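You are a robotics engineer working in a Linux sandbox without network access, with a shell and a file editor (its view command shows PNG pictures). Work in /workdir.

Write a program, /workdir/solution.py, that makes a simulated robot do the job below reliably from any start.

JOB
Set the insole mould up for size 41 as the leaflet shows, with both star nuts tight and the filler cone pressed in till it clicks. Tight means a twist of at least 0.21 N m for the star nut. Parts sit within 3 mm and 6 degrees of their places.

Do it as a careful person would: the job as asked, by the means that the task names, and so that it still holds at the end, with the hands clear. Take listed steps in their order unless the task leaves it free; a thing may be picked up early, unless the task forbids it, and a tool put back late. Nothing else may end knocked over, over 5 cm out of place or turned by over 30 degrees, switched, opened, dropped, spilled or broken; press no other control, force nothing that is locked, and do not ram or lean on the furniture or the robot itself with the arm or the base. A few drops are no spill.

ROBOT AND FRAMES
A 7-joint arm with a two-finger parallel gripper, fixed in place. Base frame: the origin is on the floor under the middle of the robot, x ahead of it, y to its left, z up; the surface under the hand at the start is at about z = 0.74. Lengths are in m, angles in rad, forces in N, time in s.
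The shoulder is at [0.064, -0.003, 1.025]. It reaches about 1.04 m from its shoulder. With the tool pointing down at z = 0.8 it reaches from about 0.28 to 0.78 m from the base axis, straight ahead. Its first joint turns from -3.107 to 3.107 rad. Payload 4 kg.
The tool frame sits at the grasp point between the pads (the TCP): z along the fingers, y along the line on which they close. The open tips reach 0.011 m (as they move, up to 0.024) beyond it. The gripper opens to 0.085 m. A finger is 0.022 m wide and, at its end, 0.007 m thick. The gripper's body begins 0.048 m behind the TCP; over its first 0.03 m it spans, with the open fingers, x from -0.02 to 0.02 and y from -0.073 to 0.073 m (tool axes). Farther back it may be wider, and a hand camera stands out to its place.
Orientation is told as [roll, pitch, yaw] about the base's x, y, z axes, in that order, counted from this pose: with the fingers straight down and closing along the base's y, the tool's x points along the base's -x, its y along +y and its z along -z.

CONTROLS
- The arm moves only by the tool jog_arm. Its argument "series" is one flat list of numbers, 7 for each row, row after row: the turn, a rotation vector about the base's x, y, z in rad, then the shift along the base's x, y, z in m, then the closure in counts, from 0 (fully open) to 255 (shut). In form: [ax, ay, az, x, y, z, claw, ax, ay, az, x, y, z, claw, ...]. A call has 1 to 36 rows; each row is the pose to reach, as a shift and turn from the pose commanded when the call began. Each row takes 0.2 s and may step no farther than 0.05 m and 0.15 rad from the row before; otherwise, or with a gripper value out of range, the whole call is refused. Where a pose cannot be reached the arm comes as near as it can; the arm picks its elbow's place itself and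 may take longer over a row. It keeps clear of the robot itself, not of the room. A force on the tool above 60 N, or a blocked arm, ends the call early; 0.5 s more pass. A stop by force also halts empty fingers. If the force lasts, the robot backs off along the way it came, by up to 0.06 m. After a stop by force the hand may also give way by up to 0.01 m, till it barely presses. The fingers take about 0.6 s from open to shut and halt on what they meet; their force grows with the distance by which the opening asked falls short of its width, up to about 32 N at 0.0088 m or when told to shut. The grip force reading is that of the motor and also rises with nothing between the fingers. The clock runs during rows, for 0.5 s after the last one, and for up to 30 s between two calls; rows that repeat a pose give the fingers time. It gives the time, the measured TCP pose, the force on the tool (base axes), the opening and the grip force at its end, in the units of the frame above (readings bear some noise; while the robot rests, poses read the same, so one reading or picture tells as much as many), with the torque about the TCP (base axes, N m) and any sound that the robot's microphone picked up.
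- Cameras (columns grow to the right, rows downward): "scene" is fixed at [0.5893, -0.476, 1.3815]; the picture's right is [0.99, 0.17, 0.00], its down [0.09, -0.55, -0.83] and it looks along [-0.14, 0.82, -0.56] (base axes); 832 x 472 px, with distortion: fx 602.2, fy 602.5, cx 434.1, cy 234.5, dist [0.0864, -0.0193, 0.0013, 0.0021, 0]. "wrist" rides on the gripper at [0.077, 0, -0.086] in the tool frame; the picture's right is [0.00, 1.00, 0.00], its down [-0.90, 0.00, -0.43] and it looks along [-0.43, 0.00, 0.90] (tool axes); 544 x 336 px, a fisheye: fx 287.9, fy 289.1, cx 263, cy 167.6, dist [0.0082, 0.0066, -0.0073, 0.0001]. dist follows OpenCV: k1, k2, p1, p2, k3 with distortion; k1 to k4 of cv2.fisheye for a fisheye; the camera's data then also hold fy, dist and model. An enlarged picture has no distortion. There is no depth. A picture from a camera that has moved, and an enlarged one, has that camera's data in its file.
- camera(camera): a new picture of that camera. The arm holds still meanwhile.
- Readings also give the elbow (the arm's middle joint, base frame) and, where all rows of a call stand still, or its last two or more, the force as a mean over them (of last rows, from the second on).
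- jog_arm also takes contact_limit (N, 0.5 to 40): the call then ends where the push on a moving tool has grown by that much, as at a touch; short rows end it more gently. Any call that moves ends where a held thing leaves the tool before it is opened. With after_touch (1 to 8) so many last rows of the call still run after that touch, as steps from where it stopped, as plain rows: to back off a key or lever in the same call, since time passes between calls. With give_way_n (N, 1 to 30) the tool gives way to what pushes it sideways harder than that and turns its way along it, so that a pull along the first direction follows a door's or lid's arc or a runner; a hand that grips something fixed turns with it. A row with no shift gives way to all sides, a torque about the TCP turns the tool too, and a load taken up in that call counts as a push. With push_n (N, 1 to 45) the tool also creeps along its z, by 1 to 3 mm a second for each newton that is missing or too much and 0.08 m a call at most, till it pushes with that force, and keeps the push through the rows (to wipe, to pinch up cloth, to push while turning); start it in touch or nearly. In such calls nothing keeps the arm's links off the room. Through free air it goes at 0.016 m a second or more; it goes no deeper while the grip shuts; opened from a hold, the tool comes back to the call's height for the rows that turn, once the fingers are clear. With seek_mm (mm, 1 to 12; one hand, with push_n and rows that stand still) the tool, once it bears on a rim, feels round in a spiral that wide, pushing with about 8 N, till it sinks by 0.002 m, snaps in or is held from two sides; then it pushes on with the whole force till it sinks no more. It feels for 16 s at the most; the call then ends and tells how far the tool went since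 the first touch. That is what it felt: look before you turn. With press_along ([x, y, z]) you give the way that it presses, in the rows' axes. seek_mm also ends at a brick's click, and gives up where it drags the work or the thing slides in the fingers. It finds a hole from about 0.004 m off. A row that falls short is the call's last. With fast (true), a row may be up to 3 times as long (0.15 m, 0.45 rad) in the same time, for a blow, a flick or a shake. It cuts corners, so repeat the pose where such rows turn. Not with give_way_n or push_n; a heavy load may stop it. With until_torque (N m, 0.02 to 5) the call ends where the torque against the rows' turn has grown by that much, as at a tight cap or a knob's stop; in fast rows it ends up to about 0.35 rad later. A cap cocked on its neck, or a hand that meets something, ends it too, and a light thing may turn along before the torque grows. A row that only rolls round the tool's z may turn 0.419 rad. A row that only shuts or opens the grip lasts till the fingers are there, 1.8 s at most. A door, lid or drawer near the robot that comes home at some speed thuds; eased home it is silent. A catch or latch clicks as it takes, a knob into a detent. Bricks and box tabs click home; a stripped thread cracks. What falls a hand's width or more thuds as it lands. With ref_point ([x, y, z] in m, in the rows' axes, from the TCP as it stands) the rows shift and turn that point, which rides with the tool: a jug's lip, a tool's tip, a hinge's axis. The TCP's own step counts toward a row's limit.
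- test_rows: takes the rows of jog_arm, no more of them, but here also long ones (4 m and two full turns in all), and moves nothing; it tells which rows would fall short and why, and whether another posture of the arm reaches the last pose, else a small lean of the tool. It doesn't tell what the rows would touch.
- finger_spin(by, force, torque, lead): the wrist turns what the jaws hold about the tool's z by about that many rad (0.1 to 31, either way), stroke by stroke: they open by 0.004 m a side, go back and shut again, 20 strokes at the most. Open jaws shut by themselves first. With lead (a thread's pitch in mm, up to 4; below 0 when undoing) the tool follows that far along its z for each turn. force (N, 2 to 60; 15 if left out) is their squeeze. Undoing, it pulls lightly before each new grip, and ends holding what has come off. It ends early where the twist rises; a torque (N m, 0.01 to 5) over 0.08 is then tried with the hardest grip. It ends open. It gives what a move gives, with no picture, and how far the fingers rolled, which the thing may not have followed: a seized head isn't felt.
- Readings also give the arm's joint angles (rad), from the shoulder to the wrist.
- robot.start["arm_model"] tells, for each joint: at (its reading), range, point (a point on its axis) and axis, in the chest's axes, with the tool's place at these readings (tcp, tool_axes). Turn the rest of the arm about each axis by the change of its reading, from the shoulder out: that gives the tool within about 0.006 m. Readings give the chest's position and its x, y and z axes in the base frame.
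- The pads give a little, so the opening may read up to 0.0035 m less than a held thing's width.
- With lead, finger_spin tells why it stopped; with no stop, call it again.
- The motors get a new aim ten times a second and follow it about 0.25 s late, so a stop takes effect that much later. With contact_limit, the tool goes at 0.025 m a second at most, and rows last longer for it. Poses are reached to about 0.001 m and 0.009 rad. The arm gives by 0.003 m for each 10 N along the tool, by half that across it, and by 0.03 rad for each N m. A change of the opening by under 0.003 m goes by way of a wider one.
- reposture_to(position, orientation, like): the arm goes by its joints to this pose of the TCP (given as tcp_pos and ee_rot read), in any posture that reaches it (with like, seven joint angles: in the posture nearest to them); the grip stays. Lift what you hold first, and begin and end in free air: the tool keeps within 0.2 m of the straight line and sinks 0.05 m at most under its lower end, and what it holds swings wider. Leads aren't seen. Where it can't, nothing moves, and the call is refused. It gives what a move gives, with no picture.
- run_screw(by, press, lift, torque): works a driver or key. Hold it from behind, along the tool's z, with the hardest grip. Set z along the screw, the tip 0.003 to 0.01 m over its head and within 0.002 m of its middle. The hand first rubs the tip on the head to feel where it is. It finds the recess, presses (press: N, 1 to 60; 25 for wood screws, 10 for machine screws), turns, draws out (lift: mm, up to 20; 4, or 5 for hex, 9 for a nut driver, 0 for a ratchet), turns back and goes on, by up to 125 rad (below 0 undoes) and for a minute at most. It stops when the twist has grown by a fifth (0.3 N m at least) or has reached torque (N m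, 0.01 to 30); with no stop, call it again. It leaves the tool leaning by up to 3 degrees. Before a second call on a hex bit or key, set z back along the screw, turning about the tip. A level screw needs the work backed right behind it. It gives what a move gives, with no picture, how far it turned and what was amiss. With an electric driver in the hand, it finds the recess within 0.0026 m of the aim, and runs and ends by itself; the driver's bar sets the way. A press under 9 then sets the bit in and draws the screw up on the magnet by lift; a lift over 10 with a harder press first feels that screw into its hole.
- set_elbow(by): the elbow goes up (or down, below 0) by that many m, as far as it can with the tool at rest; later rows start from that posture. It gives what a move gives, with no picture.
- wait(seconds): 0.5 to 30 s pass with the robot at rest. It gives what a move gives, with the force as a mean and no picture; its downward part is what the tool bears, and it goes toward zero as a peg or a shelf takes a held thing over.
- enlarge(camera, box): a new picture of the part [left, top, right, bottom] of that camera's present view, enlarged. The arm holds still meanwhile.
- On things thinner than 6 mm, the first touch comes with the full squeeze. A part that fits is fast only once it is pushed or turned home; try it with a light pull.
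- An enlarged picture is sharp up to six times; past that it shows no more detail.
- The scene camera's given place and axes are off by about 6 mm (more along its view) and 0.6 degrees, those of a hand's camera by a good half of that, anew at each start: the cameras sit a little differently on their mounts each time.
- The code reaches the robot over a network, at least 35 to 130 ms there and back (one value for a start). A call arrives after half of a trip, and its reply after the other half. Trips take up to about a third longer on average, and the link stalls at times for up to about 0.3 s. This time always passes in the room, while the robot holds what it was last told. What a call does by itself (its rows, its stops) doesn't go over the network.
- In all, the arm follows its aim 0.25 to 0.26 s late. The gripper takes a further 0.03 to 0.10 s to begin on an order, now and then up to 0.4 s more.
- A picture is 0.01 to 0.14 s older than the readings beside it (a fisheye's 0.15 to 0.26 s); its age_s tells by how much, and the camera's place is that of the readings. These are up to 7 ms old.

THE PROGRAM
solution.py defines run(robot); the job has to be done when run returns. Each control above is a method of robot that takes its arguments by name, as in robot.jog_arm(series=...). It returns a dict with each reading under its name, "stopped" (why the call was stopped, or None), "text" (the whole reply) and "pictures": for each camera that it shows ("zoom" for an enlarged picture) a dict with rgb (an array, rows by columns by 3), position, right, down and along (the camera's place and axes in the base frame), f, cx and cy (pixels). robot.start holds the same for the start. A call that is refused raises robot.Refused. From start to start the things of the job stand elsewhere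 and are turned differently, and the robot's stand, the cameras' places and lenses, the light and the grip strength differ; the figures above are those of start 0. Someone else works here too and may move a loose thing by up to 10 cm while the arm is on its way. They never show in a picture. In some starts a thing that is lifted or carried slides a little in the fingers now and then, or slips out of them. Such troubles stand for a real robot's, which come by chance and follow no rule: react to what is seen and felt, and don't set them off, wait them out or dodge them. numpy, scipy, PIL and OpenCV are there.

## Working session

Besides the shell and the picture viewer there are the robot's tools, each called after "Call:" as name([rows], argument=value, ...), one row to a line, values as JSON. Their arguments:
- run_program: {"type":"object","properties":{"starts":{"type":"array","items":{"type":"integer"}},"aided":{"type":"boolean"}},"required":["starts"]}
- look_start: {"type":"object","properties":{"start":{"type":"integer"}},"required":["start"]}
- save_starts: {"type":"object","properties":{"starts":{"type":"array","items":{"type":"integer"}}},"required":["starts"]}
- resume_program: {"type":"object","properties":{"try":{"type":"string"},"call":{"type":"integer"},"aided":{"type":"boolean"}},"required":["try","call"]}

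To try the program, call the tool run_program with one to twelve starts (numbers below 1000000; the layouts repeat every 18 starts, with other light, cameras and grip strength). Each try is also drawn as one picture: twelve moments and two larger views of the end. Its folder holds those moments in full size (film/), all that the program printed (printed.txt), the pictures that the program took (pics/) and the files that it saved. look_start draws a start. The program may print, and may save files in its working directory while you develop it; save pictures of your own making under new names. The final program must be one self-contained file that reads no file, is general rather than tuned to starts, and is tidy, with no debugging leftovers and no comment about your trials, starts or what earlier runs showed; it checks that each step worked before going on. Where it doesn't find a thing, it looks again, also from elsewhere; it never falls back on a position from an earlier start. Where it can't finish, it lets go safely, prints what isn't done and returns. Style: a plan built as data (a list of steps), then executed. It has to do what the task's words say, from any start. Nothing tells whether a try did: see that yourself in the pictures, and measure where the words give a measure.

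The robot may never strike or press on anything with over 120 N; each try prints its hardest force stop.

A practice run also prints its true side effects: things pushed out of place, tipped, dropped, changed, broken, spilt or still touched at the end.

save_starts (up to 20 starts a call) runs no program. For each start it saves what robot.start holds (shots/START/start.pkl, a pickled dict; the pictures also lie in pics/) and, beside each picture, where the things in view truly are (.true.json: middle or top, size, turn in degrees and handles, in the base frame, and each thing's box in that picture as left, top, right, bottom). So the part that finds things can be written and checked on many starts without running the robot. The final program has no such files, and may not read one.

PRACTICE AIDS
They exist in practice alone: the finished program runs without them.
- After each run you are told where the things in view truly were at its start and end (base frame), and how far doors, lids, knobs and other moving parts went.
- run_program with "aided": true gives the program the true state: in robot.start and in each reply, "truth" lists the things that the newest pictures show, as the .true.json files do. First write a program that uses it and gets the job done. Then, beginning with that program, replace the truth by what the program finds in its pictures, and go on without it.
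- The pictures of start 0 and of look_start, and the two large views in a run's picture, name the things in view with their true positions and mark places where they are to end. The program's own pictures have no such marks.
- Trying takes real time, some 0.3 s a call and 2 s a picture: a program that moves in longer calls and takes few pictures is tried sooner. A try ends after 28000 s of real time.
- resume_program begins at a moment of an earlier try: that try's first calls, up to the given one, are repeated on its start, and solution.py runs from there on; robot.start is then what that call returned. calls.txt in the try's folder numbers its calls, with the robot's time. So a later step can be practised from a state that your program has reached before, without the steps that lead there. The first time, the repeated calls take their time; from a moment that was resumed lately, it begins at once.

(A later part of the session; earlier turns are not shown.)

```bash
cd /workdir; ls; wc -l src/*.py; cat src/85_worker.py
```

```text
dev
pics
runs
shots
solution.py
src
src_018
src_020
src_021
src_022
src_030
src_032
src_033
src_037
src_041
start0
trace.txt
   159 src/10_geometry.py
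   272 src/20_things.py
   214 src/30_arm.py
   198 src/40_camera.py
   146 src/50_vision.py
    72 src/60_bench.py
   331 src/70_world.py
    62 src/75_pilot.py
   263 src/80_finder.py
   328 src/85_worker.py
    51 src/90_plan.py
  2096 total
# ---------------------------------------------------------------- handling the parts

TIGHT = 0.3  # N m, with a margin over the 0.21 that is asked for
THREAD_PITCH = 1.25  # mm
HOME = 2.5 * MM  # a part that comes this near to the depth of its seat is in
EASY_GRIP = 1.5  # a dearer grip than this is a reason to put the part down and take it anew
FIRM = np.array([3 * MM, 0.3 * MM, 0, 0, 0, 1 * DEG])  # play in the fingers, in the tool's axes
SLIDING = np.array([4 * MM, 0.3 * MM, 4 * MM, 0.5 * DEG, 8 * DEG, 1 * DEG])
SLIGHT = np.array([1.5 * MM, 1.5 * MM, 0, 0, 0, 0])


@dataclass
class Seat:
    """A part's place in the mould, in mm."""
    kind: Kind
    spot: tuple
    height: float  # of the part's middle when it is home
    depth: float  # how far it goes in from where it first meets the rim
    base: Kind = MOULD  # what it goes into

    @property
    def home(self):
        return pose(np.array([*self.spot, self.height]) * MM)


class Worker:
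    """The steps of the job."""

    def __init__(self, robot):
        self.robot, self.arm, self.reach = robot, Arm(robot), Reach(robot.start)
        self.bench, self.camera = Bench(self.reach.shoulder), HandCamera(robot, self.arm)
        self.pilot = Pilot(self.arm, self.reach, self.bench, self.camera)
        self.finder = Finder(self.pilot)
        self.setbacks = (Setback, robot.Refused, ValueError)  # the last comes from views with too little in them
        self.origin = None  # where the held part was taken from
        self.vacated = []  # seats whose cores were set aside to make room

    def survey(self):
        self.finder.survey()

    def seated_part(self, seat):
        return next((part for part in self.bench.seated if part.kind is seat.kind
                     and length((part.seat - seat.home)[:2, 3]) < 10 * MM), None)

    def loose_part(self, seat):
        """A part for the seat that is not yet in place, found afresh if need be."""
        if not any(part.kind is seat.kind for part in self.bench.loose):
            self.bench.things.append(Thing(seat.kind, pose(BENCH_MIDDLE + BENCH_Z * Z)))
        place = carry(self.bench.mould.frame, seat.home[:3, 3])
        part = min((part for part in self.bench.loose if part.kind is seat.kind),
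                   key=lambda part: length(part.position - place))
        if not part.seen:
            self.finder.track_down(part)
        return part

    def is_home(self, part, seat):
        """Whether a part that was just looked at from all round is in its seat."""
        if length(carry(self.bench.mould.frame, seat.home[:3, 3]) - part.position) > 8 * MM:
            return False
        self.finder.refind_mould()
        miss = inverse(self.bench.mould.frame @ seat.home) @ part.frame
        lean = angle_between(miss[:3, 2] * (np.sign(miss[2, 2]) if part.kind.two_sided else 1), Z)
        swing = min(length(rotvec(miss @ turned)) for turned in part.kind.symmetries) * (part.kind.period >= 180)
        return length(miss[:2, 3]) < 2.5 * MM and abs(miss[2, 3]) < 1.8 * MM and max(lean, swing) < 5 * DEG

    def choose_move(self, part, seat, may_stage):
        """A move into the mould if there is a good one, else one to a better place or None; also tells which."""
        kind, planner = part.kind, Planner(self.bench.relief(part), self.reach, self.arm.aim)
        homes = [(0, self.bench.mould.frame @ seat.home @ turned) for turned in kind.symmetries]

        def way_home(thing):
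            return planner.move(thing, grips(thing), homes, seat.depth * MM + HOVER)

        direct = way_home(part)
        if direct and (direct.cost < EASY_GRIP or not kind.steady or not may_stage):
            return direct, True
        spots = self.bench.free_spots(part)
        goals = [(extra + cost, goal) for extra, spot in spots
                 for cost, goal in stagings(part, spot, -level(self.reach.azimuth(spot)))]
        if not kind.steady and not part.upside_down:
            goals = [(cost, goal) for cost, goal in goals if way_home(Thing(kind, goal))] or goals
        staged = planner.move(part, grips(part), goals)
        if direct:
            onward = staged and way_home(Thing(kind, staged.goal))
            if not onward or max(staged.cost, onward.cost) > direct.cost - 0.4:
                return direct, True
        if not staged and len(part.misses) < 3:
            outward = level(self.reach.azimuth(part.position))
            staged = planner.move(part, rough_grips(part, outward), shunts(part, spots))
        return staged, False

    def make_room(self, part):
        """Set aside the nearest small part that hems this one in."""
        part.seen, part.misses = False, ()
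        gaps = {other: other.distance(part.skin).min() for other in self.bench.all(*COLOURED)
                if other is not part and other.position[2] < BENCH_Z + MOULD_TOP * MM}
        for other in sorted((other for other in gaps if gaps[other] < 20 * MM), key=gaps.get):
            planner = Planner(self.bench.relief(other), self.reach, self.arm.aim)
            move = planner.move(other, grips(other), shunts(other, self.bench.free_spots(other)))
            if move and self.pick(other, move):
                self.vacated += [seat for seat in CORES if self.seated_part(seat) is other]
                other.seat = None
                self.put_down(move.goal)
                return
        raise Setback(f"there is no way to grip the {part.kind.name}")

    def pick(self, part, move):
        """Take the part; tells whether all went as planned, so that it is now in the fingers."""
        arm, pilot, planned = self.arm, self.pilot, part.frame
        arm.open_to(move.opening)
        part.seen, part.misses = False, (*part.misses, (planned @ inverse(move.grip))[:3, :3])
        pilot.travel(self.reach.drawn_in(backed(planned @ inverse(move.grip))))
        if not self.finder.confirm(part):
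            return False
        if length(part.position - planned[:3, 3]) > 3 * MM or turn_between(part.frame, planned) > 6 * DEG:
            part.seen, part.misses = True, part.misses[:-1]
            return False
        tool = part.frame @ inverse(move.grip)
        pilot.feel_to(backed(tool, 15 * MM), rest=0)
        pilot.feel_to(tool)
        arm.settle(tool)
        move.grip = shifted(move.grip, (carry(inverse(arm.tool), part.position) - move.grip[:3, 3]) * (1, 0, 1))
        arm.grip(SHUT)
        if abs(arm.width - move.width + MM) > 3.5 * MM:
            self.let_go()
            return False
        pilot.held, pilot.move, self.origin, part.misses = part, move, part.frame, ()
        pilot.expect(arm.shift(15 * MM * Z, 5 * MM), f"the {part.kind.name} does not come away")
        return True

    def measure_grip(self, view):
        """See how the part sits in the fingers. It is taken to have slid only if the picture says so plainly."""
        part, move, tool = self.pilot.held, self.pilot.move, self.arm.tool
        frame, support = fit(part.kind, part.frame, [view], FIRM, np.r_[4 * MM, FINE], tool[:3, :3])
        if support < 0.7 or length(frame[:3, 3] - part.position) > 1.5 * MM:
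            pads = tool @ pose((tip_reach(move.width) - 5 * MM) * Z)
            starts = [pads @ pose(slide * MM * Z, turn(pitch * DEG * Y)) @ inverse(pads) @ part.frame
                      for slide in (0, 5, 10) for pitch in (0, -12, 12, -25, 25)]
            slid, better = max((fit(part.kind, start, [view], SLIDING, COARSE, tool[:3, :3]) for start in starts),
                               key=lambda result: result[1] - 10 * length(result[0][:3, 3] - frame[:3, 3]))
            if better > support + (0.2 if length(frame[:3, 3] - part.position) < 1.5 * MM else 0):
                frame, support = slid, better
        if support > 0.35:
            part.frame, move.grip = frame, inverse(tool) @ frame

    def over(self, goal, depth):
        """The tool's pose with the part just over where it will first touch on its way down to the goal."""
        return shifted(goal, (depth + HOVER) * Z) @ inverse(self.pilot.move.grip)

    def hover(self, goal, depth, base=None):
        """Line the part up over the goal; gives the goal as the base shows it from close by."""
        part, move = self.pilot.held, self.pilot.move
        self.pilot.travel(self.over(goal, depth))
        view = self.finder.close_up(part)
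        self.measure_grip(view)
        if base:
            frame, _ = self.finder.fit_base(base, [view], SLIGHT, np.array([2, 1.5, 1, 1]) * MM)
            spot = carry(frame @ inverse(self.bench.mould.frame), goal[:3, 3])
            goal = pose((*spot[:2], goal[2, 3]), goal[:3, :3])
            tool = goal @ inverse(move.grip)
            if self.reach.slack(tool) < -0.05 or not self.bench.relief(part).clears(tool, move.width, -1.5 * MM):
                raise Setback(f"the {part.kind.name} has slid too far in the fingers")
        foot = carry(move.grip @ inverse(goal), goal[:3, 3] - part.kind.height(goal) * Z)
        self.arm.settle(self.over(goal, depth), foot)
        self.pilot.check_hold()
        return goal

    def lower(self, goal, force):
        """Go down gently until the part bears; gives how far it is then above the goal."""
        part = self.pilot.held
        self.arm.shift(min(goal[2, 3] - 3 * MM - part.position[2], -MM) * Z, 1.2 * MM, contact_limit=force)
        self.pilot.check_hold()
        return part.position[2] - goal[2, 3]

    def press(self, goal, depth):
        """Lower the part in stages, harder only once it is past the rim; gives how far it is then above the goal."""
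        height = np.inf
        for force in (3, 3, 5, 8, 10):
            before, height = height, self.lower(goal, force)
            if height < 0.7 * MM or (before - height < 0.3 * MM and not 1.5 * MM < height < depth - 1.2 * MM):
                break
        return height

    def feel_for_way_in(self):
        self.arm.rows([[0] * 6 + [SHUT]] * 3, push_n=8, seek_mm=4, press_along=[0, 0, -1])
        self.arm.aim = self.arm.tool
        self.pilot.check_hold()

    def insert(self, seat):
        """Put the held part into its seat. If it catches on the rim, aim anew and then feel for the way in."""
        part, move, depth = self.pilot.held, self.pilot.move, seat.depth * MM
        home = inverse(self.bench.mould.frame) @ move.goal
        for attempt in range(3):
            self.pilot.travel(self.over(self.bench.mould.frame @ home, depth), descend=False)
            if not self.finder.mould_is_in_place():
                self.finder.refind_mould()
            goal = self.hover(self.bench.mould.frame @ home, depth, self.bench.all(seat.base)[0])
            height = self.press(goal, depth)
            if height > HOME and attempt:
                self.feel_for_way_in()
                height = self.press(goal, depth)
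            if height < HOME:
                return pose((*part.position[:2], goal[2, 3]), goal[:3, :3])
            if 0.7 * MM < height - depth < 6 * MM:
                move.grip = inverse(self.arm.tool) @ shifted(part.frame, (depth - height) * Z)
        raise Setback(f"the {part.kind.name} does not go in")

    def let_go(self):
        """Open a little and draw the fingers back."""
        self.pilot.held = None
        self.arm.open_to(min(self.arm.width + GAP_TO_LEAVE + MM, FULL_OPENING))
        self.arm.follow(line(self.arm.aim, backed(self.arm.aim, 15 * MM), 5 * MM)
                        + [self.reach.drawn_in(backed(self.arm.aim))], rest=2)

    def put_down(self, goal):
        depth = BOARD_HOLE_DEPTH * MM * (self.pilot.held.kind is PIN and abs(goal[2, 2]) > 0.9)
        self.hover(goal, depth)
        if not depth:
            self.lower(shifted(goal, -5 * MM * Z), 2)
        elif self.press(goal, depth) > HOME:
            self.feel_for_way_in()
        self.let_go()

    def place(self, seat):
        """Bring a part to its seat, by way of the bench if it lies badly, and see that it sits there."""
        for attempt in range(8):
            part = self.loose_part(seat)
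            if self.is_home(part, seat):
                break
            move, direct = self.choose_move(part, seat, attempt < 3)
            if not move:
                self.make_room(part)
            if not move or not self.pick(part, move):
                continue
            if not direct:
                self.put_down(move.goal)
                while self.vacated:
                    self.place(self.vacated.pop())
                continue
            part.frame = self.insert(seat)
            self.let_go()
            if self.finder.sits(part, self.finder.close_up(part)):
                break
        else:
            raise Setback(f"the {seat.kind.name} does not come to sit in its place")
        part.seat = inverse(self.bench.mould.frame) @ part.frame

    def check(self, *seats):
        """Look the mould over, and put back whatever has left its seat."""
        for seat in sorted(seats, key=lambda seat: seat.spot):
            part = self.seated_part(seat)
            views = self.finder.look_at(part.kind, part.position, 8 * MM) if part else []
            if part and not any(self.finder.sits(part, view) for view in views):
                part.seat, part.seen = None, False
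            if self.seated_part(seat) is None:
                self.place(seat)

    def straddle(self, point, opening, swing=0.0):
        """Bring the finger tips down round a point, with the hand upright and free to swing either way."""
        relief, reach = self.bench.relief(), self.reach
        place = reach.azimuth(point), reach.radius(point), point[2] + tip_reach(opening)
        rolls = [roll for roll in np.arange(60, 301, 15) * DEG
                 if all(relief.clears(reach.join(*place[:2], place[2] + 20 * MM, roll + way * swing, 0, 0), opening)
                        for way in (-1, 0, 1))]
        if not rolls:
            raise Setback("there is no room for the hand")
        tool = reach.join(*place, min(rolls, key=lambda roll: abs(roll - reach.split(self.arm.aim)[3])), 0, 0)
        self.arm.open_to(opening)
        self.pilot.travel(tool)
        self.arm.settle(tool)

    def tighten(self, seat):
        """Spin a nut down its stud until it is tight on the plate."""
        if self.seated_part(seat) is None:
            self.place(seat)
        arm, nut = self.arm, self.seated_part(seat)
        self.straddle(nut.position - 2 * MM * Z, 44 * MM, 60 * DEG)
        start = arm.position[2]
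        arm.grip(SHUT)
        if arm.width < 12 * MM:
            nut.seat, nut.seen = None, False
            raise Setback("the star nut has left its stud")
        if not 25 * MM < arm.width < 34 * MM:
            raise Setback("the fingers did not close well on the star nut")
        arm.shift(-1.5 * MM * Z, 0.5 * MM, contact_limit=2)
        for _ in range(6):
            stopped = arm.note(self.robot.finger_spin(by=25, lead=THREAD_PITCH, torque=TIGHT))["stopped"]
            if stopped:
                break
        arm.aim, arm.claw = arm.tool, counts(arm.width)
        height = max(nut.position[2] + arm.position[2] - start, BENCH_Z + (PLATE_TOP + 9.5) * MM)
        self.let_go()
        nut.frame = pose((*nut.position[:2], BENCH_Z + (PLATE_TOP + 9.5) * MM))
        view = self.finder.close_up(nut)
        turned = search_shape(NUT, view, [nut.frame @ flat_pose(0, 0, 0, yaw * DEG) for yaw in range(0, 60, 6)], MM)[0]
        nut.frame = pose(nut.position, turned[:3, :3])
        is_down = self.finder.sits(nut, view)
        nut.frame[2, 3] = nut.frame[2, 3] if is_down else height
        nut.seat = inverse(self.bench.mould.frame) @ nut.frame
        if not is_down or "torque asked" not in (stopped or ""):
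            raise Setback("the star nut is not tight on the plate")

    def click(self, seat):
        """Press on the cone's rim with the finger tips, unless it has been heard to snap in and has stayed so."""
        for force in (6, 10, 15):
            if self.arm.latch == "snap":
                return
            self.straddle(self.seated_part(seat).position + 30 * MM * Z, 30 * MM)
            self.arm.shift(-12 * MM * Z, 1.2 * MM, contact_limit=force)
            self.arm.shift(20 * MM * Z, 5 * MM, rest=2)
        if self.arm.latch != "snap":
            raise Setback("the filler cone does not click")

    def free_hand(self):
        """After a setback: put back what is held, or else set it down where it is, and draw the fingers back."""
        if self.pilot.held:
            try:
                self.put_down(self.origin)
            except self.setbacks:
                if self.pilot.held:
                    self.arm.shift(-0.3 * Z, 3 * MM, contact_limit=3)
        if self.arm.claw == SHUT:
            self.let_go()

    def withdraw(self):
        self.arm.straight(self.reach.drawn_in(shifted(self.arm.aim, max(0.93 - self.arm.position[2], 0.01) * Z)))
```

```bash
cd /workdir; cat src/90_plan.py; cat src/20_things.py
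```

```text
# ---------------------------------------------------------------- the plan

ATTEMPTS = 6
CORES = [Seat(kind, spot, POCKET_FLOOR + 7, CAVITY_FLOOR - POCKET_FLOOR)
         for kind, spot in ((ARCH, ARCH_AT), (HEEL, HEEL_AT), (PLUG, PLUG_AT), (TOE, TOE_AT), (BALL, BALL_AT))]
PINS = [Seat(PIN, spot, 36.5, 15) for spot in PIN_HOLES]
NUTS = [Seat(NUT, spot, PLATE_TOP + 16.8, 7.7) for spot in STUDS]
LID = Seat(PLATE, (0, 0), MOULD_TOP + 20, 30)
FILLER = Seat(CONE, FILLER_HOLE, PLATE_TOP + 15.5, 9, base=PLATE)

PLAN = [
    ("find the mould and its parts", Worker.survey),
    ("put in the arch core", Worker.place, CORES[0]),
    ("put in the heel core", Worker.place, CORES[1]),
    ("put in the size 41 plug", Worker.place, CORES[2]),
    ("put in the toe core", Worker.place, CORES[3]),
    ("put in the ball core", Worker.place, CORES[4]),
    ("put in the first guide pin", Worker.place, PINS[0]),
    ("put in the second guide pin", Worker.place, PINS[1]),
    ("check the cores and pins", Worker.check, *CORES, *PINS),
    ("lay the clear plate on", Worker.place, LID),
    ("set the first star nut on its stud", Worker.place, NUTS[0]),
    ("tighten the first star nut", Worker.tighten, NUTS[0]),
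    ("set the second star nut on its stud", Worker.place, NUTS[1]),
    ("tighten the second star nut", Worker.tighten, NUTS[1]),
    ("set the filler cone in the plate", Worker.place, FILLER),
    ("press the filler cone till it clicks", Worker.click, FILLER),
]


def carry_out(worker, action, arguments):
    """Do one step, with new attempts after setbacks; tells whether it got done."""
    for _ in range(ATTEMPTS):
        try:
            action(worker, *arguments)
            return True
        except worker.setbacks as setback:
            print(f"setback: {setback}")
            worker.free_hand()
    return False


def run(robot):
    worker = Worker(robot)
    for number, (_, action, *arguments) in enumerate(PLAN):
        if not carry_out(worker, action, arguments):
            print("not done:", "; ".join(step[0] for step in PLAN[number:]))
            break
    else:
        print("done: the mould is set up for size 41")
    worker.withdraw()
# ---------------------------------------------------------------- shapes

CREASE, BORDER, DARK_INSIDE, LIGHT_INSIDE = range(4)


class Solid:
    """A plan outline swept along z. In mm: its corners, and pairs of z and the outline's growth there."""

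    def __init__(self, corners, profile):
        self.corners, self.profile = np.array(corners, float) * MM, np.array(profile, float) * MM
        widest = self.profile[:, 1].max()
        self.step = max(2 * MM, length(np.ptp(self.corners, axis=0)) / 40)
        rim, normals = outline(self.corners, widest, self.step)
        self.rings = np.array([at_height(rim + (grow - widest) * normals, z) for z, grow in self.profile])
        self.outward = at_height(normals, 0)
        slopes = np.diff(self.profile, axis=0)
        self.sides = np.array([unit(at_height(normals * rise, -flare)) for rise, flare in slopes])

    def between(self, low, high, span):
        count = max(1, round(span / self.step))
        return [low + (high - low) * (k + 0.5) / count for k in range(count)]

    @cached_property
    def skin(self):
        bands = [self.between(low, high, length(high[0] - low[0])) for low, high in zip(self.rings, self.rings[1:])]
        return np.vstack([*self.rings, *itertools.chain(*bands)])

    def distance(self, points):
        if len(self.corners) == 1:
            plan = np.hypot(*(points[:, :2] - self.corners[0]).T)
        else:
            plan = -depth_inside(points[:, :2], self.corners)
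        z = points[:, 2]
        side = plan - np.interp(z, *self.profile.T)
        cap = np.maximum(self.profile[0, 0] - z, z - self.profile[-1, 0])
        return np.hypot(np.maximum(side, 0), np.maximum(cap, 0)) + np.minimum(np.maximum(side, cap), 0)

    def edges(self, eye):
        """The edges that face the eye, in runs of points, tangents, outward directions and a role."""
        caps = np.tile(Z, (len(self.outward), 1))
        faces = np.array([-caps, *self.sides, caps])
        seen = (faces * (eye - self.rings[[0, *range(len(self.rings))]])).sum(2) > 0
        along = np.cross(Z, self.outward)
        for k, ring in enumerate(self.rings):
            border = seen[k] != seen[k + 1]
            yield ring[border], along[border], (faces[k] + faces[k + 1])[border], BORDER
            if k in (0, len(self.rings) - 1):
                crease = seen[k] & seen[k + 1]
                yield ring[crease], along[crease], self.outward[crease], CREASE
        for low, high, side, facing in zip(self.rings, self.rings[1:], self.sides, seen[1:]):
            for k in np.flatnonzero(facing != np.roll(facing, -1)):
                pair = [k, (k + 1) % len(facing)]
                k = pair[np.abs((side[pair] * unit(eye - low[pair])).sum(1)).argmin()]
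                points = np.array(self.between(low[k], high[k], length(cross(high[k] - low[k], unit(eye - low[k])))))
                yield points, np.tile(high[k] - low[k], (len(points), 1)), np.tile(side[k], (len(points), 1)), BORDER


def prism(shape, low, high, bevel=0.0):
    corners, radius = shape
    walls = [(low + bevel, radius), (high - bevel, radius)]
    return Solid(corners, [(low, radius - bevel), *walls, (high, radius - bevel)] if bevel else walls)


def core(shape):
    return prism(shape, -7, 7, bevel=0.35)


class Mark:
    """A flat outline seen from above, in mm. With half, only its near (1) or far (-1) half shows."""

    def __init__(self, shape, z, role=CREASE, half=0):
        corners, radius = np.array(shape[0], float) * MM, shape[1] * MM
        points, normals = outline(corners, radius, max(2 * MM, length(np.ptp(corners, axis=0)) / 40))
        self.points, self.outward = at_height(points, z * MM), at_height(normals, 0)
        self.role, self.half = role, half

    def edges(self, eye):
        sight = unit(eye - self.points)
        shown = (sight[:, 2] > 0.3) & (self.half * (sight * self.outward).sum(1) >= -0.03)
        yield self.points[shown], np.cross(Z, self.outward[shown]), self.outward[shown], self.role


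@dataclass(eq=False)
class Kind:
    """What one sort of thing is like; the fields from colour on are for loose parts."""
    name: str
    solids: list
    marks: list = field(default_factory=list)
    hollow: Solid = None
    holes: list = field(default_factory=list)  # round or square ones in its top, each a shape and its floor (mm)
    outlined: int = 1  # how many of the solids show their edges, besides the marks
    colour: object = None
    rests: tuple = ()  # ways to lie: what points down, and after how many degrees it looks alike
    grips: tuple = ()  # lines along which the fingers may close on the first solid
    period: int = 15  # degrees after which it fits its seat again
    two_sided: bool = False
    steady: float = 0  # how far it may lean when let go and still come to stand
    sign: tuple = None  # what shows its way round: a tone, spots that are low in it, their size and depth

    @cached_property
    def skin(self):
        return np.vstack([solid.skin for solid in self.solids])

    @cached_property
    def radius(self):
        return np.linalg.norm(self.skin, axis=1).max()

    @cached_property
    def symmetries(self):
        """The turns that leave the part as good as it was."""
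        flips = [np.eye(3), turn(Y * np.pi)][:1 + self.two_sided]
        return [pose(rotation=turn(Z * yaw * DEG) @ flip) for yaw in range(0, 360, self.period) for flip in flips]

    def trued(self, frame):
        """The same pose, with a round part turned about its axis so that its y is level."""
        return frame @ flat_pose(0, 0, 0, heading(-frame[2]) * (self.period < 60))

    def height(self, rotation):
        """How far the origin is above the lowest point."""
        return -(self.skin @ rotation[2, :3]).min()

    def distance(self, points):
        distance = np.min([solid.distance(points) for solid in self.solids], axis=0)
        return np.maximum(distance, -self.hollow.distance(points)) if self.hollow else distance

    def edges(self, frame, eye):
        """Points on the visible edges, unit steps across them as the eye sees it, and their roles."""
        local = carry(inverse(frame), eye)
        runs = [run if solid is self.solids[0] else (*run[:3], CREASE)
                for solid in self.solids[:self.outlined] for run in solid.edges(local)]
        runs += [run for mark in self.marks for run in mark.edges(local)]
        points, along, outward = (np.vstack([run[k] for run in runs]) for k in range(3))
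        roles = np.concatenate([np.full(len(run[0]), run[3]) for run in runs])
        sight = unit(local - points)
        across = unit(np.cross(along, sight))
        across *= np.sign((across * outward).sum(1, keepdims=True) + 1e-9)
        rays = points[:, None] + sight[:, None] * np.array([4, 9, 15, 22, 30, 40])[:, None] * MM
        shown = np.ones(len(points), bool)
        for solid in self.solids[:self.outlined]:
            shown &= solid.distance(rays.reshape(-1, 3)).reshape(rays.shape[:2]).min(1) > -0.8 * MM
        return carry(frame, points[shown]), across[shown] @ frame[:3, :3].T, roles[shown]


@dataclass(eq=False)
class Thing:
    kind: Kind
    frame: np.ndarray
    seen: bool = False  # whether a close look found it there and the hand has not been at it since
    seat: np.ndarray = None  # its pose in the mould's frame, once it is in place
    misses: tuple = ()  # how the tool was turned at each attempt that failed to take it

    @property
    def position(self):
        return self.frame[:3, 3]

    @property
    def upside_down(self):
        return self.frame[2, 2] < -0.9 and not self.kind.two_sided

    @property
    def skin(self):
        return carry(self.frame, self.kind.skin)

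    def distance(self, points):
        return self.kind.distance(carry(inverse(self.frame), points))


# ---------------------------------------------------------------- colours

REDNESS, BLUENESS, BRIGHTNESS = range(3)


def vivid(hue, spread, least):
    """A test for a colour: hue and spread in degrees, and the least saturation."""
    def likeness(tones):
        along = tones[..., REDNESS] * np.cos(hue * DEG) + tones[..., BLUENESS] * np.sin(hue * DEG)
        aside = np.abs(tones[..., BLUENESS] * np.cos(hue * DEG) - tones[..., REDNESS] * np.sin(hue * DEG))
        off_hue = np.arctan2(aside, along)
        return ramp(along, 0.7 * least, 1.2 * least) * ramp(off_hue, 1.3 * spread * DEG, 0.7 * spread * DEG)
    return likeness


def neutral(darkest, lightest):
    """A test for grey between two brightnesses, counted from the bench's."""
    def likeness(tones):
        return (ramp(np.hypot(tones[..., REDNESS], tones[..., BLUENESS]), 0.17, 0.08)
                * ramp(tones[..., BRIGHTNESS], darkest - 0.1, darkest + 0.1)
                * ramp(tones[..., BRIGHTNESS], lightest + 0.1, lightest - 0.1))
    return likeness


BENCH_CAST = (-0.205, -0.16)
BENCH_GREEN = vivid(-142, 30, 0.13)
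WOOD = vivid(-60, 16, 0.2)
PALE = neutral(0.1, 9)
DARK_GREY = neutral(-9, -0.02)
BLACK = neutral(-9, -0.22)
STEEL = neutral(-9, 9)


def not_green(tones):
    return ramp(tones[..., REDNESS], -0.15, -0.07)


# ---------------------------------------------------------------- the mould and its parts (mm)

POCKET_FLOOR, CAVITY_FLOOR, MOULD_TOP, PLATE_TOP, STUD_TOP = 14, 19, 29, 39, 54
BOARD_HOLE_DEPTH = 13
STUDS = [(0, -57), (0, 57)]
PIN_HOLES = [(-132, -50), (132, -50)]
FILLER_HOLE = (83, -3)
HEEL_AT, ARCH_AT, PLUG_AT, BALL_AT, TOE_AT = (-96, 0), (-40, -3.6), (14, -3), (59, 1), (104, 7)
ARCH_CORNERS = np.array([(-18, -7.35), (18, -7.35), (10.9, 7.35), (-10.9, 7.35)])
CAVITY = [(-131, 0), (-127, -13), (-120, -22), (-108, -29), (-88, -32), (-25, -37), (30, -43.5), (60, -43.5),
          (85, -38), (105, -28), (120, -15), (131, 10), (119, 33), (103, 41), (85, 45), (56, 46), (12, 32),
          (-26, 27), (-88, 32), (-108, 29), (-121, 21)]
POCKETS = [circle(14.5, *HEEL_AT), (ARCH_CORNERS + ARCH_AT, 3.65), rectangle(27, 19, 2.5, *PLUG_AT),
           rectangle(21, 37, 9, *BALL_AT), circle(9, *TOE_AT)]
PLATE_HOLES = ([circle(5.1, *spot) for spot in STUDS] + [circle(5.5, *spot) for spot in PIN_HOLES]
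               + [circle(6.1, *FILLER_HOLE)])
STAR = [(14.6 + 1.7 * np.cos(6 * angle)) * level(angle)[:2] for angle in np.arange(0, 360, 7.5) * DEG]
ROUND = tuple(level(angle * DEG) for angle in range(0, 180, 15))

MOULD = Kind("mould", [prism(rectangle(310, 144, 8), 0, MOULD_TOP)]
             + [prism(circle(4, *spot), MOULD_TOP, STUD_TOP) for spot in STUDS],
             marks=[Mark(rectangle(310, 144, 8), MOULD_TOP - 0.5)]
             + [Mark(shape, CAVITY_FLOOR, DARK_INSIDE) for shape in POCKETS]
             + [Mark(circle(5.6, *spot), MOULD_TOP, DARK_INSIDE) for spot in PIN_HOLES],
             hollow=Solid(CAVITY, [(CAVITY_FLOOR, -3), (CAVITY_FLOOR + 3, -1), (200, -1)]),
             holes=[(shape, POCKET_FLOOR) for shape in POCKETS + [circle(5.6, *spot) for spot in PIN_HOLES]],
             outlined=0)
PARTS_BOARD = Kind("parts board", [prism(rectangle(190, 290, 8), 0, 18)],
                   holes=[(circle(5.6, x, y), 18 - BOARD_HOLE_DEPTH) for x in (-50, 50) for y in (-100, 100)])
LID_BOARD = Kind("lid board", [prism(rectangle(240, 310, 8), 0, 9)]
                 + [prism(rectangle(90, 12, 1, -42, y), 9, 23) for y in (-112, 112)],
                 marks=[Mark(rectangle(90, 12, 1, -42, y), 23) for y in (-112, 112)])
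LEAFLET = Kind("leaflet", [prism(rectangle(420, 300, 1), -4, 0)])
LEAFLET_STANCE = pose((0, 0, 0), turn(X * 62 * DEG)) @ pose((0, 150 * MM, 0))
FIXTURES = (LEAFLET, MOULD, PARTS_BOARD, LID_BOARD)

HEEL = Kind("heel core", [core(circle(14))], colour=vivid(-5, 20, 0.5),
            rests=((-Z, 0), (X, 180)), grips=(*ROUND, Z), two_sided=True, steady=40 * DEG)
ARCH = Kind("arch core", [core((ARCH_CORNERS, 3.15))], colour=vivid(140, 22, 0.35),
            rests=((-Z, 360), (-Y, 180), (Y, 180)), grips=(X, Y, Z, level(25.8 * DEG), level(-25.8 * DEG)),
            period=360, two_sided=True, steady=40 * DEG)
PLUG = Kind("size plug 41", [core(rectangle(26, 18, 2))], colour=vivid(-82, 14, 0.3),
            rests=((-Z, 180), (Y, 180), (X, 180)), grips=(X, Y, Z), period=360, steady=30 * DEG,
            sign=(BRIGHTNESS, [(-2.4, 0, 7), (-7.5, -2.5, 7), (8, -5.3, 7), (5.2, 0, 7)], 2.4, 0.5))
SPARE_PLUG = Kind("size plug 43", PLUG.solids, rests=((-Z, 180),), period=180)
BALL = Kind("ball core", [core(rectangle(20, 36, 8.5))], colour=vivid(-150, 18, 0.55),
            rests=((-Z, 180), (X, 180)), grips=(X, Y, Z), period=180, two_sided=True, steady=35 * DEG)
TOE = Kind("toe core", [core(circle(8.5))], colour=vivid(54, 22, 0.45),
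           rests=((-Z, 0), (X, 180)), grips=(*ROUND, Z), two_sided=True, steady=30 * DEG)
PIN = Kind("guide pin", [Solid([(0, 0)], [(-22.5, 3.5), (-20, 5), (20, 5), (22.5, 3.5)])],
           rests=((-Z, 0), (X, 180)), grips=ROUND, two_sided=True)
PLATE = Kind("clear plate", [prism(rectangle(60, 15.8, 3), -10, 18.5), prism(rectangle(290, 136, 7), -20, -10)],
             marks=[Mark(shape, z, LIGHT_INSIDE, half) for shape in PLATE_HOLES for z, half in ((-10, 1), (-20, -1))]
             + [Mark(rectangle(290, 136, 7), -10)], holes=[(PLATE_HOLES[-1], -20)],
             colour=BLACK, rests=((-Z, 180),), grips=(X, Y), period=360,
             sign=(BLUENESS, [(*spot, -14) for spot in (*PIN_HOLES, FILLER_HOLE)], 10, 0.08))
NUT = Kind("star nut", [prism((STAR, 0), -2.3, 9.5, bevel=0.2), prism(circle(8), -9.5, -2.3)],
           marks=[Mark(circle(4.8), 9.5, DARK_INSIDE)], outlined=2, colour=DARK_GREY,
           rests=((-Z, 60), (Z, 60), (Y, 360), (turn(X * 53 * DEG) @ -Z, 360)),
           grips=ROUND[::2], period=60, steady=20 * DEG)
CONE = Kind("filler cone",
            [Solid([(0, 0)], [(-24.5, 5.9), (-15.6, 5.9), (-15.5, 11), (-1.5, 11), (14.5, 19.9), (24.5, 19.9)])],
            marks=[Mark(circle(17.9), 24.5)], colour=vivid(-52, 16, 0.62),
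            rests=((-Z, 0), (Z, 0), (turn(Y * 15 * DEG) @ X, 360)), grips=ROUND)
DRAB = (PLATE, NUT, PIN, SPARE_PLUG)
BOARD_PLACES = ((PIN, (-50, 100)), (PIN, (50, 100)), (SPARE_PLUG, (0, -105)), (PLUG, (61, -104)))
```

```bash
cd /workdir; cat src/80_finder.py; cat src/75_pilot.py; cat dev/u3.py
```

```text
# ---------------------------------------------------------------- looking for things

SURVEY_AZIMUTHS = (8, 30, 52, 74, 96)
CALIBRATION_LOOKS = ((320, 0.32, 0), (265, 0.15, -45), (210, 0.32, 0), (150, 0.15, 45), (95, 0.32, 0), (40, 0.15, 0))
COLOURED = (HEEL, ARCH, PLUG, BALL, TOE, CONE, NUT, NUT)
FINE = np.array([3, 2, 1, 1]) * MM
COARSE = np.r_[6 * MM, 4 * MM, FINE]
LOOSELY = np.array([8 * MM, 8 * MM, 8 * MM, 15 * DEG, 15 * DEG, 15 * DEG])
TILTS = [np.eye(3)] + [turn(25 * DEG * level(angle * DEG)) for angle in range(0, 360, 60)]
FAINT_MATCH, GOOD_MATCH, SURE_MATCH, PLAIN_MATCH = 0.22, 0.45, 0.7, 0.8
MATCH_LIMITS = {PIN: (0.55, 0.62), PLATE: (0.38, 0.41)}  # the least that will do, and what ends the search


@dataclass
class Match:
    """A pose of a part, how well its outline suits the views, and its rank when lettering and holes count too."""
    quality: float
    rank: float
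    frame: np.ndarray


NO_MATCH = Match(0, 0, np.eye(4))


def match(part, frame, views, play, ground, trust):
    kind, reaches = part.kind, FINE if play is RESTING else COARSE
    frame = right_way_round(kind, frame, views, part.frame)
    frame, support = fit(kind, frame, views, play, reaches, ground=None if kind is PLATE else ground)
    frame = right_way_round(kind, frame, views, part.frame)
    colour, sign = (np.mean([test(kind, frame, view) for view in views]) for test in (colour_match, sign_match))
    sunk = 0 if kind is PLATE else -ground.gap(carry(frame, kind.skin), -3).min()
    quality = trust * support * (0.3 + 0.7 * colour) * (1 - 0.6 * ramp(sunk, 2 * MM, 5 * MM))
    return Match(quality, quality * (0.7 + 0.3 * sign), frame)


def recognise(part, views, place, half, bench):
    """The best match for a part within half of a place. With several views it may lie at any slant."""
    kind, matches, view, ground = part.kind, [], views[0], bench.ground(part)
    for floor in ground.levels(place, half + kind.radius):
        spot = place if kind is PLATE else view.on_level(view.project(place), floor + 10 * MM)
        for frame in search_shape(kind, view, list(stances(kind, spot, floor)), half):
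            foot = carry(frame, kind.skin * (1 if kind is PLATE else 0.3))
            borne = abs(ground.under(foot).max() - floor) < 2 * MM
            matches.append(match(part, frame, views, RESTING, ground, 0.7 + 0.3 * borne))
    if kind is PLATE:
        for frame in search_shape(kind, view, list(map(bench.relief(part).tipped, stances(kind, place, 0))), half):
            matches.append(match(part, frame, views, RESTING, ground, 0.92))
    matches.sort(key=lambda found: -found.rank)
    if len(views) > 1 and (matches[0].quality < PLAIN_MATCH or kind is PLATE):
        for found, tilt in itertools.product(matches[:4], TILTS[:1] if kind is PLATE else TILTS):
            tilted = pose(found.frame[:3, 3], tilt @ found.frame[:3, :3])
            matches.append(match(part, tilted, views, LOOSELY, ground, 0.92))
    rivals = [thing for thing in bench.things
              if thing is not part and (thing.kind is kind or (kind is PIN and thing.kind not in FIXTURES))]
    matches = [found for found in matches if bench.bears(kind, found.frame[:3, 3])
               and all(rival.distance(found.frame[None, :3, 3]) > 2 * MM for rival in rivals)]
    return max(matches, key=lambda found: found.rank, default=NO_MATCH)


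class Finder:
    """Keeps the knowledge of the bench up to date."""

    def __init__(self, pilot):
        self.pilot, self.arm, self.reach = pilot, pilot.arm, pilot.reach
        self.bench, self.camera = pilot.bench, pilot.camera

    def overview(self):
        """Pictures of the whole bench from high up."""
        views = []
        for azimuth in SURVEY_AZIMUTHS:
            tool = self.reach.join(azimuth * DEG - 0.12, 0.52, 1.03, 270 * DEG, 0.25, -0.1)
            if self.bench.things:
                self.pilot.travel(tool)
            else:
                if not views:
                    self.arm.reposture(tool, self.reach.joints(tool))
                self.arm.follow(self.reach.arc(self.arm.aim, tool, 42 * MM), rest=3)
            views.append(self.camera.whole())
        return views

    def note_fixtures(self, views, *kinds):
        for kind in kinds:
            others = [thing for thing in self.bench.things if thing.kind is not kind]
            self.bench.things = others + list(filter(None, [find_fixture(kind, views, others)]))

    def survey(self):
        """Find the mould, calibrate the camera on it and take stock of everything else."""
        views = self.overview()
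        self.camera.mount.balance(views)
        self.bench.things = []
        self.note_fixtures(views, LEAFLET, MOULD)
        if not self.bench.all(MOULD):
            raise Setback("the mould is not in sight")
        self.calibrate()
        self.note_fixtures(views, LEAFLET, PARTS_BOARD, LID_BOARD)
        self.sort_out(views)
        self.take_stock(self.bench.loose)

    def calibrate(self):
        """Measure the mould and the camera's true place on the hand together, from all round."""
        mould, views = self.bench.mould, []
        for roll, distance, along in CALIBRATION_LOOKS:
            point = carry(mould.frame, np.array([along, 0, MOULD_TOP]) * MM)
            if self.pilot.go_and_look(point, distance, (roll, roll - 15, roll + 15)):
                views.append(self.camera.close_up(point, distance / 2))
        if len(views) < 3:
            raise Setback("the mould is out of reach")
        reaches = np.r_[12 * MM, 8 * MM, COARSE, MM]
        mould.frame, support = fit(MOULD, mould.frame, views, RESTING, reaches, calibrate=True)
        if support < GOOD_MATCH:
            raise Setback("the mould does not look as it should")

    def spots(self, kind, views):
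        """Places where a part of that kind seems to lie, the likeliest first."""
        leaflet, mould = self.bench.all(LEAFLET), self.bench.all(MOULD)
        if kind is PLATE:
            return [frame[:3, 3] + 40 * MM * Z for frame in search_pattern(PLATE, views, leaflet + mould)]
        chart = Chart(views, BENCH_MIDDLE + Z * (BENCH_Z + 16 * MM), 0.56, 2.5 * MM, leaflet + mould * (kind in DRAB))
        return [place for _, place in colour_spots(kind, chart)]

    def board_places(self, kind):
        """Where the parts board keeps things of that kind, whichever way round it lies."""
        return [carry(board.frame, np.array([way * x, way * y, 28]) * MM) for board in self.bench.all(PARTS_BOARD)
                for way in (1, -1) for other, (x, y) in BOARD_PLACES if other is kind]

    def unclaimed(self, places, kind, part=None):
        """The places on the bench that lie off all other parts that could be taken for one of that kind."""
        others = [thing for thing in self.bench.things if thing is not part
                  and (thing.kind is kind or (kind in DRAB and thing.kind in DRAB))]
        claims = [(thing.position, 50 * MM if thing.kind is PLATE else 28 * MM) for thing in others]
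        return [place for place in places if self.bench.bears(kind, place)
                and all(length((place - centre)[:2]) > radius for centre, radius in claims)]

    def sort_out(self, views):
        """Note roughly where each part is. A spot where the parts board keeps such a part goes before the others."""
        bench = self.bench
        bench.map_out(views)
        for kind in (PLATE, *COLOURED, PIN, PIN, SPARE_PLUG):
            kept = self.board_places(kind)
            places = self.unclaimed(self.spots(kind, views) if kind.colour else kept, kind)
            places.sort(key=lambda place: all(length((place - other)[:2]) > 20 * MM for other in kept))
            if places:
                bench.things.append(Thing(kind, pose(places[0])))
            for board in bench.all(PARTS_BOARD) * (kind is PLUG and bool(places)):
                if carry(inverse(board.frame), places[0])[1] > 0:
                    board.frame = board.frame @ flat_pose(0, 0, 0, np.pi)

    def look_at(self, kind, place, half, **where_from):
        """A close look at a place in a list, which is empty if the camera cannot get there."""
        if not self.pilot.go_and_look(place, 0.3 if kind is PLATE else 0.21, **where_from):
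            return []
        return [self.camera.close_up(place, half + 1.2 * kind.radius)]

    def examine(self, part, place, half, all_round):
        """The best match for the part round a place, looked at from more sides if asked or in doubt."""
        kind, views = part.kind, self.look_at(part.kind, place, half)
        found = recognise(part, views, place, half, self.bench) if views else NO_MATCH
        doubtful = found.quality < SURE_MATCH or (kind.sign and found.frame[2, 2] < 0.9)
        if found.quality > FAINT_MATCH and (all_round or doubtful):
            half = 15 * MM + min(length((found.frame[:3, 3] - place)[:2]), 20 * MM)
            place, roll = found.frame[:3, 3], self.reach.split(self.arm.aim)[3] / DEG
            for swing in sorted((120, 240), key=lambda swing: abs((roll + swing) % 360 - roll)):
                views += self.look_at(kind, place, half, rolls=(roll + swing + np.array([0, -25, 25])) % 360)
            found = recognise(part, views, place, half, self.bench)
        return found

    def leads(self, part):
        """Places to look for a part and how widely, from where it was last known to be to anywhere on the bench."""
        kind, last, near, far = part.kind, part.position, 28 * MM, 70 * MM
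        yield last, near
        if self.pilot.go_and_look(last, 0.33):
            nearby = [place for place in self.spots(kind, [self.camera.whole()]) if length(place - last) < 0.25]
            yield from ((place, near) for place in self.unclaimed(nearby, kind, part)[:3])
        yield last, far
        places = self.spots(kind, self.overview())[:8] + self.board_places(kind)
        yield from ((place, near) for place in self.unclaimed(places, kind, part))
        ring = [last + 1.6 * far * level(angle * DEG) for angle in range(0, 360, 60)]
        yield from ((place, far) for place in ring if self.bench.inland(place) > -far / 2)

    def locate(self, part, all_round=True):
        """Follow the leads until the part is found."""
        self.arm.open_to(FULL_OPENING)
        best, (least, enough) = NO_MATCH, MATCH_LIMITS.get(part.kind, (GOOD_MATCH, GOOD_MATCH))
        for place, half in self.leads(part):
            best = max(best, self.examine(part, place, half, all_round), key=lambda found: found.quality)
            if best.quality > enough:
                break
        if best.quality < least:
            raise Setback(f"the {part.kind.name} is not in sight")
        part.frame, part.seen = part.kind.trued(best.frame), True

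    def take_stock(self, parts):
        """Note where each of these parts lies. One that does not turn up is searched for again when it is needed."""
        for part in sorted(parts, key=lambda part: self.reach.azimuth(part.position)):
            part.seen = False
            with contextlib.suppress(Setback):
                self.locate(part, all_round=part.kind is PLATE)

    def track_down(self, part):
        """Locate a part and, if it has strayed, the ones round it that it may have knocked."""
        former = part.position
        self.locate(part)
        if length((part.position - former)[:2]) > 15 * MM:
            self.take_stock([other for other in self.bench.loose
                             if other is not part and other.seen and length(other.position - part.position) < 0.1])

    def close_up(self, part):
        return self.camera.close_up(part.position, 1.2 * part.kind.radius + 8 * MM)

    def confirm(self, part):
        """Look at the part once more from here; tells whether it still lies as it was found."""
        ground = None if part.kind is PLATE else self.bench.ground()
        frame, support = fit(part.kind, part.frame, [self.close_up(part)], RESTING, np.r_[4 * MM, FINE], ground=ground)
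        if support < (0.35 if part.kind is PLATE else 0.55):
            return False
        part.frame = frame
        return True

    def fit_base(self, base, views, play, reaches):
        """Fit the mould, or the plate on it, to what shows of it between the parts."""
        parts = [thing for thing in (*self.bench.seated, self.pilot.held) if thing and thing.kind is not PLATE]
        return fit(base.kind, base.frame, views, play, reaches, hiding=parts)

    def mould_is_in_place(self):
        """Whether the mould is where it was, as seen from here."""
        mould = self.bench.mould
        frame, support = self.fit_base(mould, [self.camera.whole()], RESTING, FINE)
        motion = frame @ inverse(mould.frame)
        return support > 0.5 and length(carry(motion, self.arm.position) - self.arm.position) < 2.5 * MM

    def refind_mould(self):
        """Measure the mould anew, wherever it has got to."""
        mould = self.bench.mould
        for _ in range(2):
            views = [self.camera.close_up(mould.position, 0.16) for roll in (270, 90)
                     if self.pilot.go_and_look(mould.position, 0.3, (roll, roll - 40, roll + 40))]
            frame, support = self.fit_base(mould, views, RESTING, np.r_[10 * MM, COARSE]) if views else (None, 0)
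            if support > 0.6:
                if np.linalg.norm(carry(frame, MOULD.skin) - mould.skin, axis=1).max() > 1.2 * MM:
                    self.bench.move_mould(frame)
                return
            found = find_fixture(MOULD, self.overview(), self.bench.all(LEAFLET))
            if found:
                turned = found.frame[:3, 0] @ mould.frame[:3, 0] < 0
                self.bench.move_mould(found.frame @ flat_pose(0, 0, 0, np.pi * turned))
        raise Setback("the mould is not in sight")

    def sits(self, part, view):
        """Whether the view shows the part where it is thought to be in the mould; if so, its pose is refined."""
        kind = part.kind
        floor = BENCH_Z + {PIN: MOULD_TOP, CONE: PLATE_TOP}.get(kind, CAVITY_FLOOR) * MM
        hiding = [thing for thing in self.bench.seated if thing is not part and thing.kind is not PLATE
                  and length(thing.position - view.eye) < length(part.position - view.eye)]
        frame, support = fit(kind, part.frame, [view], RESTING, FINE, floor=floor, hiding=hiding)
        least, stray = (0.4, 3 * MM) if kind is PLATE else (0.7, 1.6 * MM)
        if (support < least or length(frame[:3, 3] - part.position) > stray
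                or (kind.period >= 180 and turn_between(frame, part.frame) > 4 * DEG)
                or (kind is PLUG and sign_match(kind, frame, view) < 0.45)):
            return False
        part.frame = frame
        return True


# ---------------------------------------------------------------- getting about

SIGHT = unit(np.array([-0.25, 0, 1]))  # from the camera to what it looks at, in the tool's axes
HEADROOM = 15 * MM


class Pilot:
    """Takes the hand, and what it holds, over the things on the bench."""

    def __init__(self, arm, reach, bench, camera):
        self.arm, self.reach, self.bench, self.camera = arm, reach, bench, camera
        self.held, self.move = None, None

    def check_hold(self):
        """Make sure that the part is still between the fingers."""
        if self.held is None:
            return
        part, part.frame = self.held, self.arm.tool @ self.move.grip
        if self.arm.width < self.move.width / 2:
            self.held, part.seen = None, False
            floor = self.bench.ground(part).under(part.position)
            part.frame = shifted(part.frame, Z * (floor + 10 * MM - part.position[2]))
            raise Setback(f"the {part.kind.name} left the fingers")

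    def expect(self, arrived, trouble):
        self.check_hold()
        if not arrived:
            raise Setback(trouble)

    def feel_to(self, target, rest=2):
        arrived = self.arm.straight(target, 10 * MM, rest, contact_limit=6)
        nearly = length(self.arm.position - target[:3, 3]) < 1.5 * MM
        self.expect(arrived or nearly, "the hand met something on its way")

    def travel(self, target, descend=True):
        """Up, across and, by feel, down to the target."""
        arm, relief = self.arm, self.bench.relief(self.held)
        points = hand_skin(round(arm.width / MM))[0]
        if self.held:
            points = np.vstack([points, carry(self.move.grip, self.held.kind.skin)])
        path = [arm.aim] + self.reach.arc(arm.aim, target, (30 if self.held else 42) * MM)
        cruise = HEADROOM + max(step[2, 3] - relief.gap(carry(step, points), WIDE).min() for step in path)
        path = [self.reach.drawn_in(shifted(step, max(cruise - step[2, 3], 0) * Z)) for step in path]
        arrived = arm.follow(line(arm.aim, path[0], 20 * MM) + path[1:], rest=2)
        self.expect(arrived, "the arm was stopped on its way")
        if descend and length(path[-1][:3, 3] - target[:3, 3]) > MM / 10:
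            self.feel_to(target)

    def go_and_look(self, point, distance, rolls=range(30, 331, 30)):
        """Bring the camera to that distance from a point, at the handiest of these rolls (degrees)."""
        relief, skin = self.bench.relief(self.held), hand_skin(round(self.arm.width / MM))[0]
        azimuth, now, options = self.reach.azimuth(point), self.reach.split(self.arm.aim)[3], []
        for roll, lean in itertools.product(np.array(rolls) * DEG, np.array([0, 12, 24, 36]) * DEG):
            rotation = self.reach.join(azimuth, 0, 0, roll, 0, -lean)[:3, :3]
            tool = pose(point - rotation @ (distance * SIGHT + self.camera.offset[:3, 3]), rotation)
            if self.reach.slack(tool) > 0.1 and relief.gap(carry(tool, skin), WIDE).min() > HEADROOM:
                options.append((lean + 0.1 * abs(roll - now) + 0.05 * abs(roll - np.pi), tool))
        if options:
            self.travel(min(options, key=lambda option: option[0])[1])
        return bool(options)


import glob,re,sys,numpy as np
num=lambda s:np.array(re.findall(r'-?\d+\.?\d*',s),float)
R=[]
for f in sorted(glob.glob(sys.argv[1]+'/trace.txt')):
    t=open(f).read(); a=t.find('insert clear plate')
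    if a<0: continue
    b=t.find('sits clear plate',a); seg=t[a:b]
    m=re.search(r'fit measure_grip clear plate s([\d.]+) d \[(.*?)\] \[.*?\] err\[(.*?)\] y(-?\d+)',seg); c=re.findall(r'fit confirm clear plate s([\d.]+) d \[.*?\] \[.*?\] err\[(.*?)\] y(-?\d+)',t[:a])
    s=re.search(r'fit sits clear plate s([\d.]+) d \[(.*?)\]',t[b:])
    if not m or not c or not s or 'left the fingers' in seg: continue
    loc=lambda e,y:np.array([[np.cos(y),np.sin(y)],[-np.sin(y),np.cos(y)]])@e[:2]
    y=np.radians(float(m[4])); e=loc(num(m[3]),y); ec=loc(num(c[-1][1]),np.radians(float(c[-1][2])))
    low=[round(float(x)*1e3) for x in re.findall(r'-> lower (-?[\d.]+)',seg)]
    R.append((ec[0],e[0],num(m[2])[0],e[1]))
    print(f[5:-10],'confirm x%.1f | grip s%s dx%.1f err x%.1f y%.1f'%(ec[0],m[1],num(m[2])[0],*e),low)
R=np.array(R); print('rms confirm x %.2f, after grip x %.2f, dx %.2f, y %.2f'%tuple(np.sqrt((R**2).mean(0))))
```

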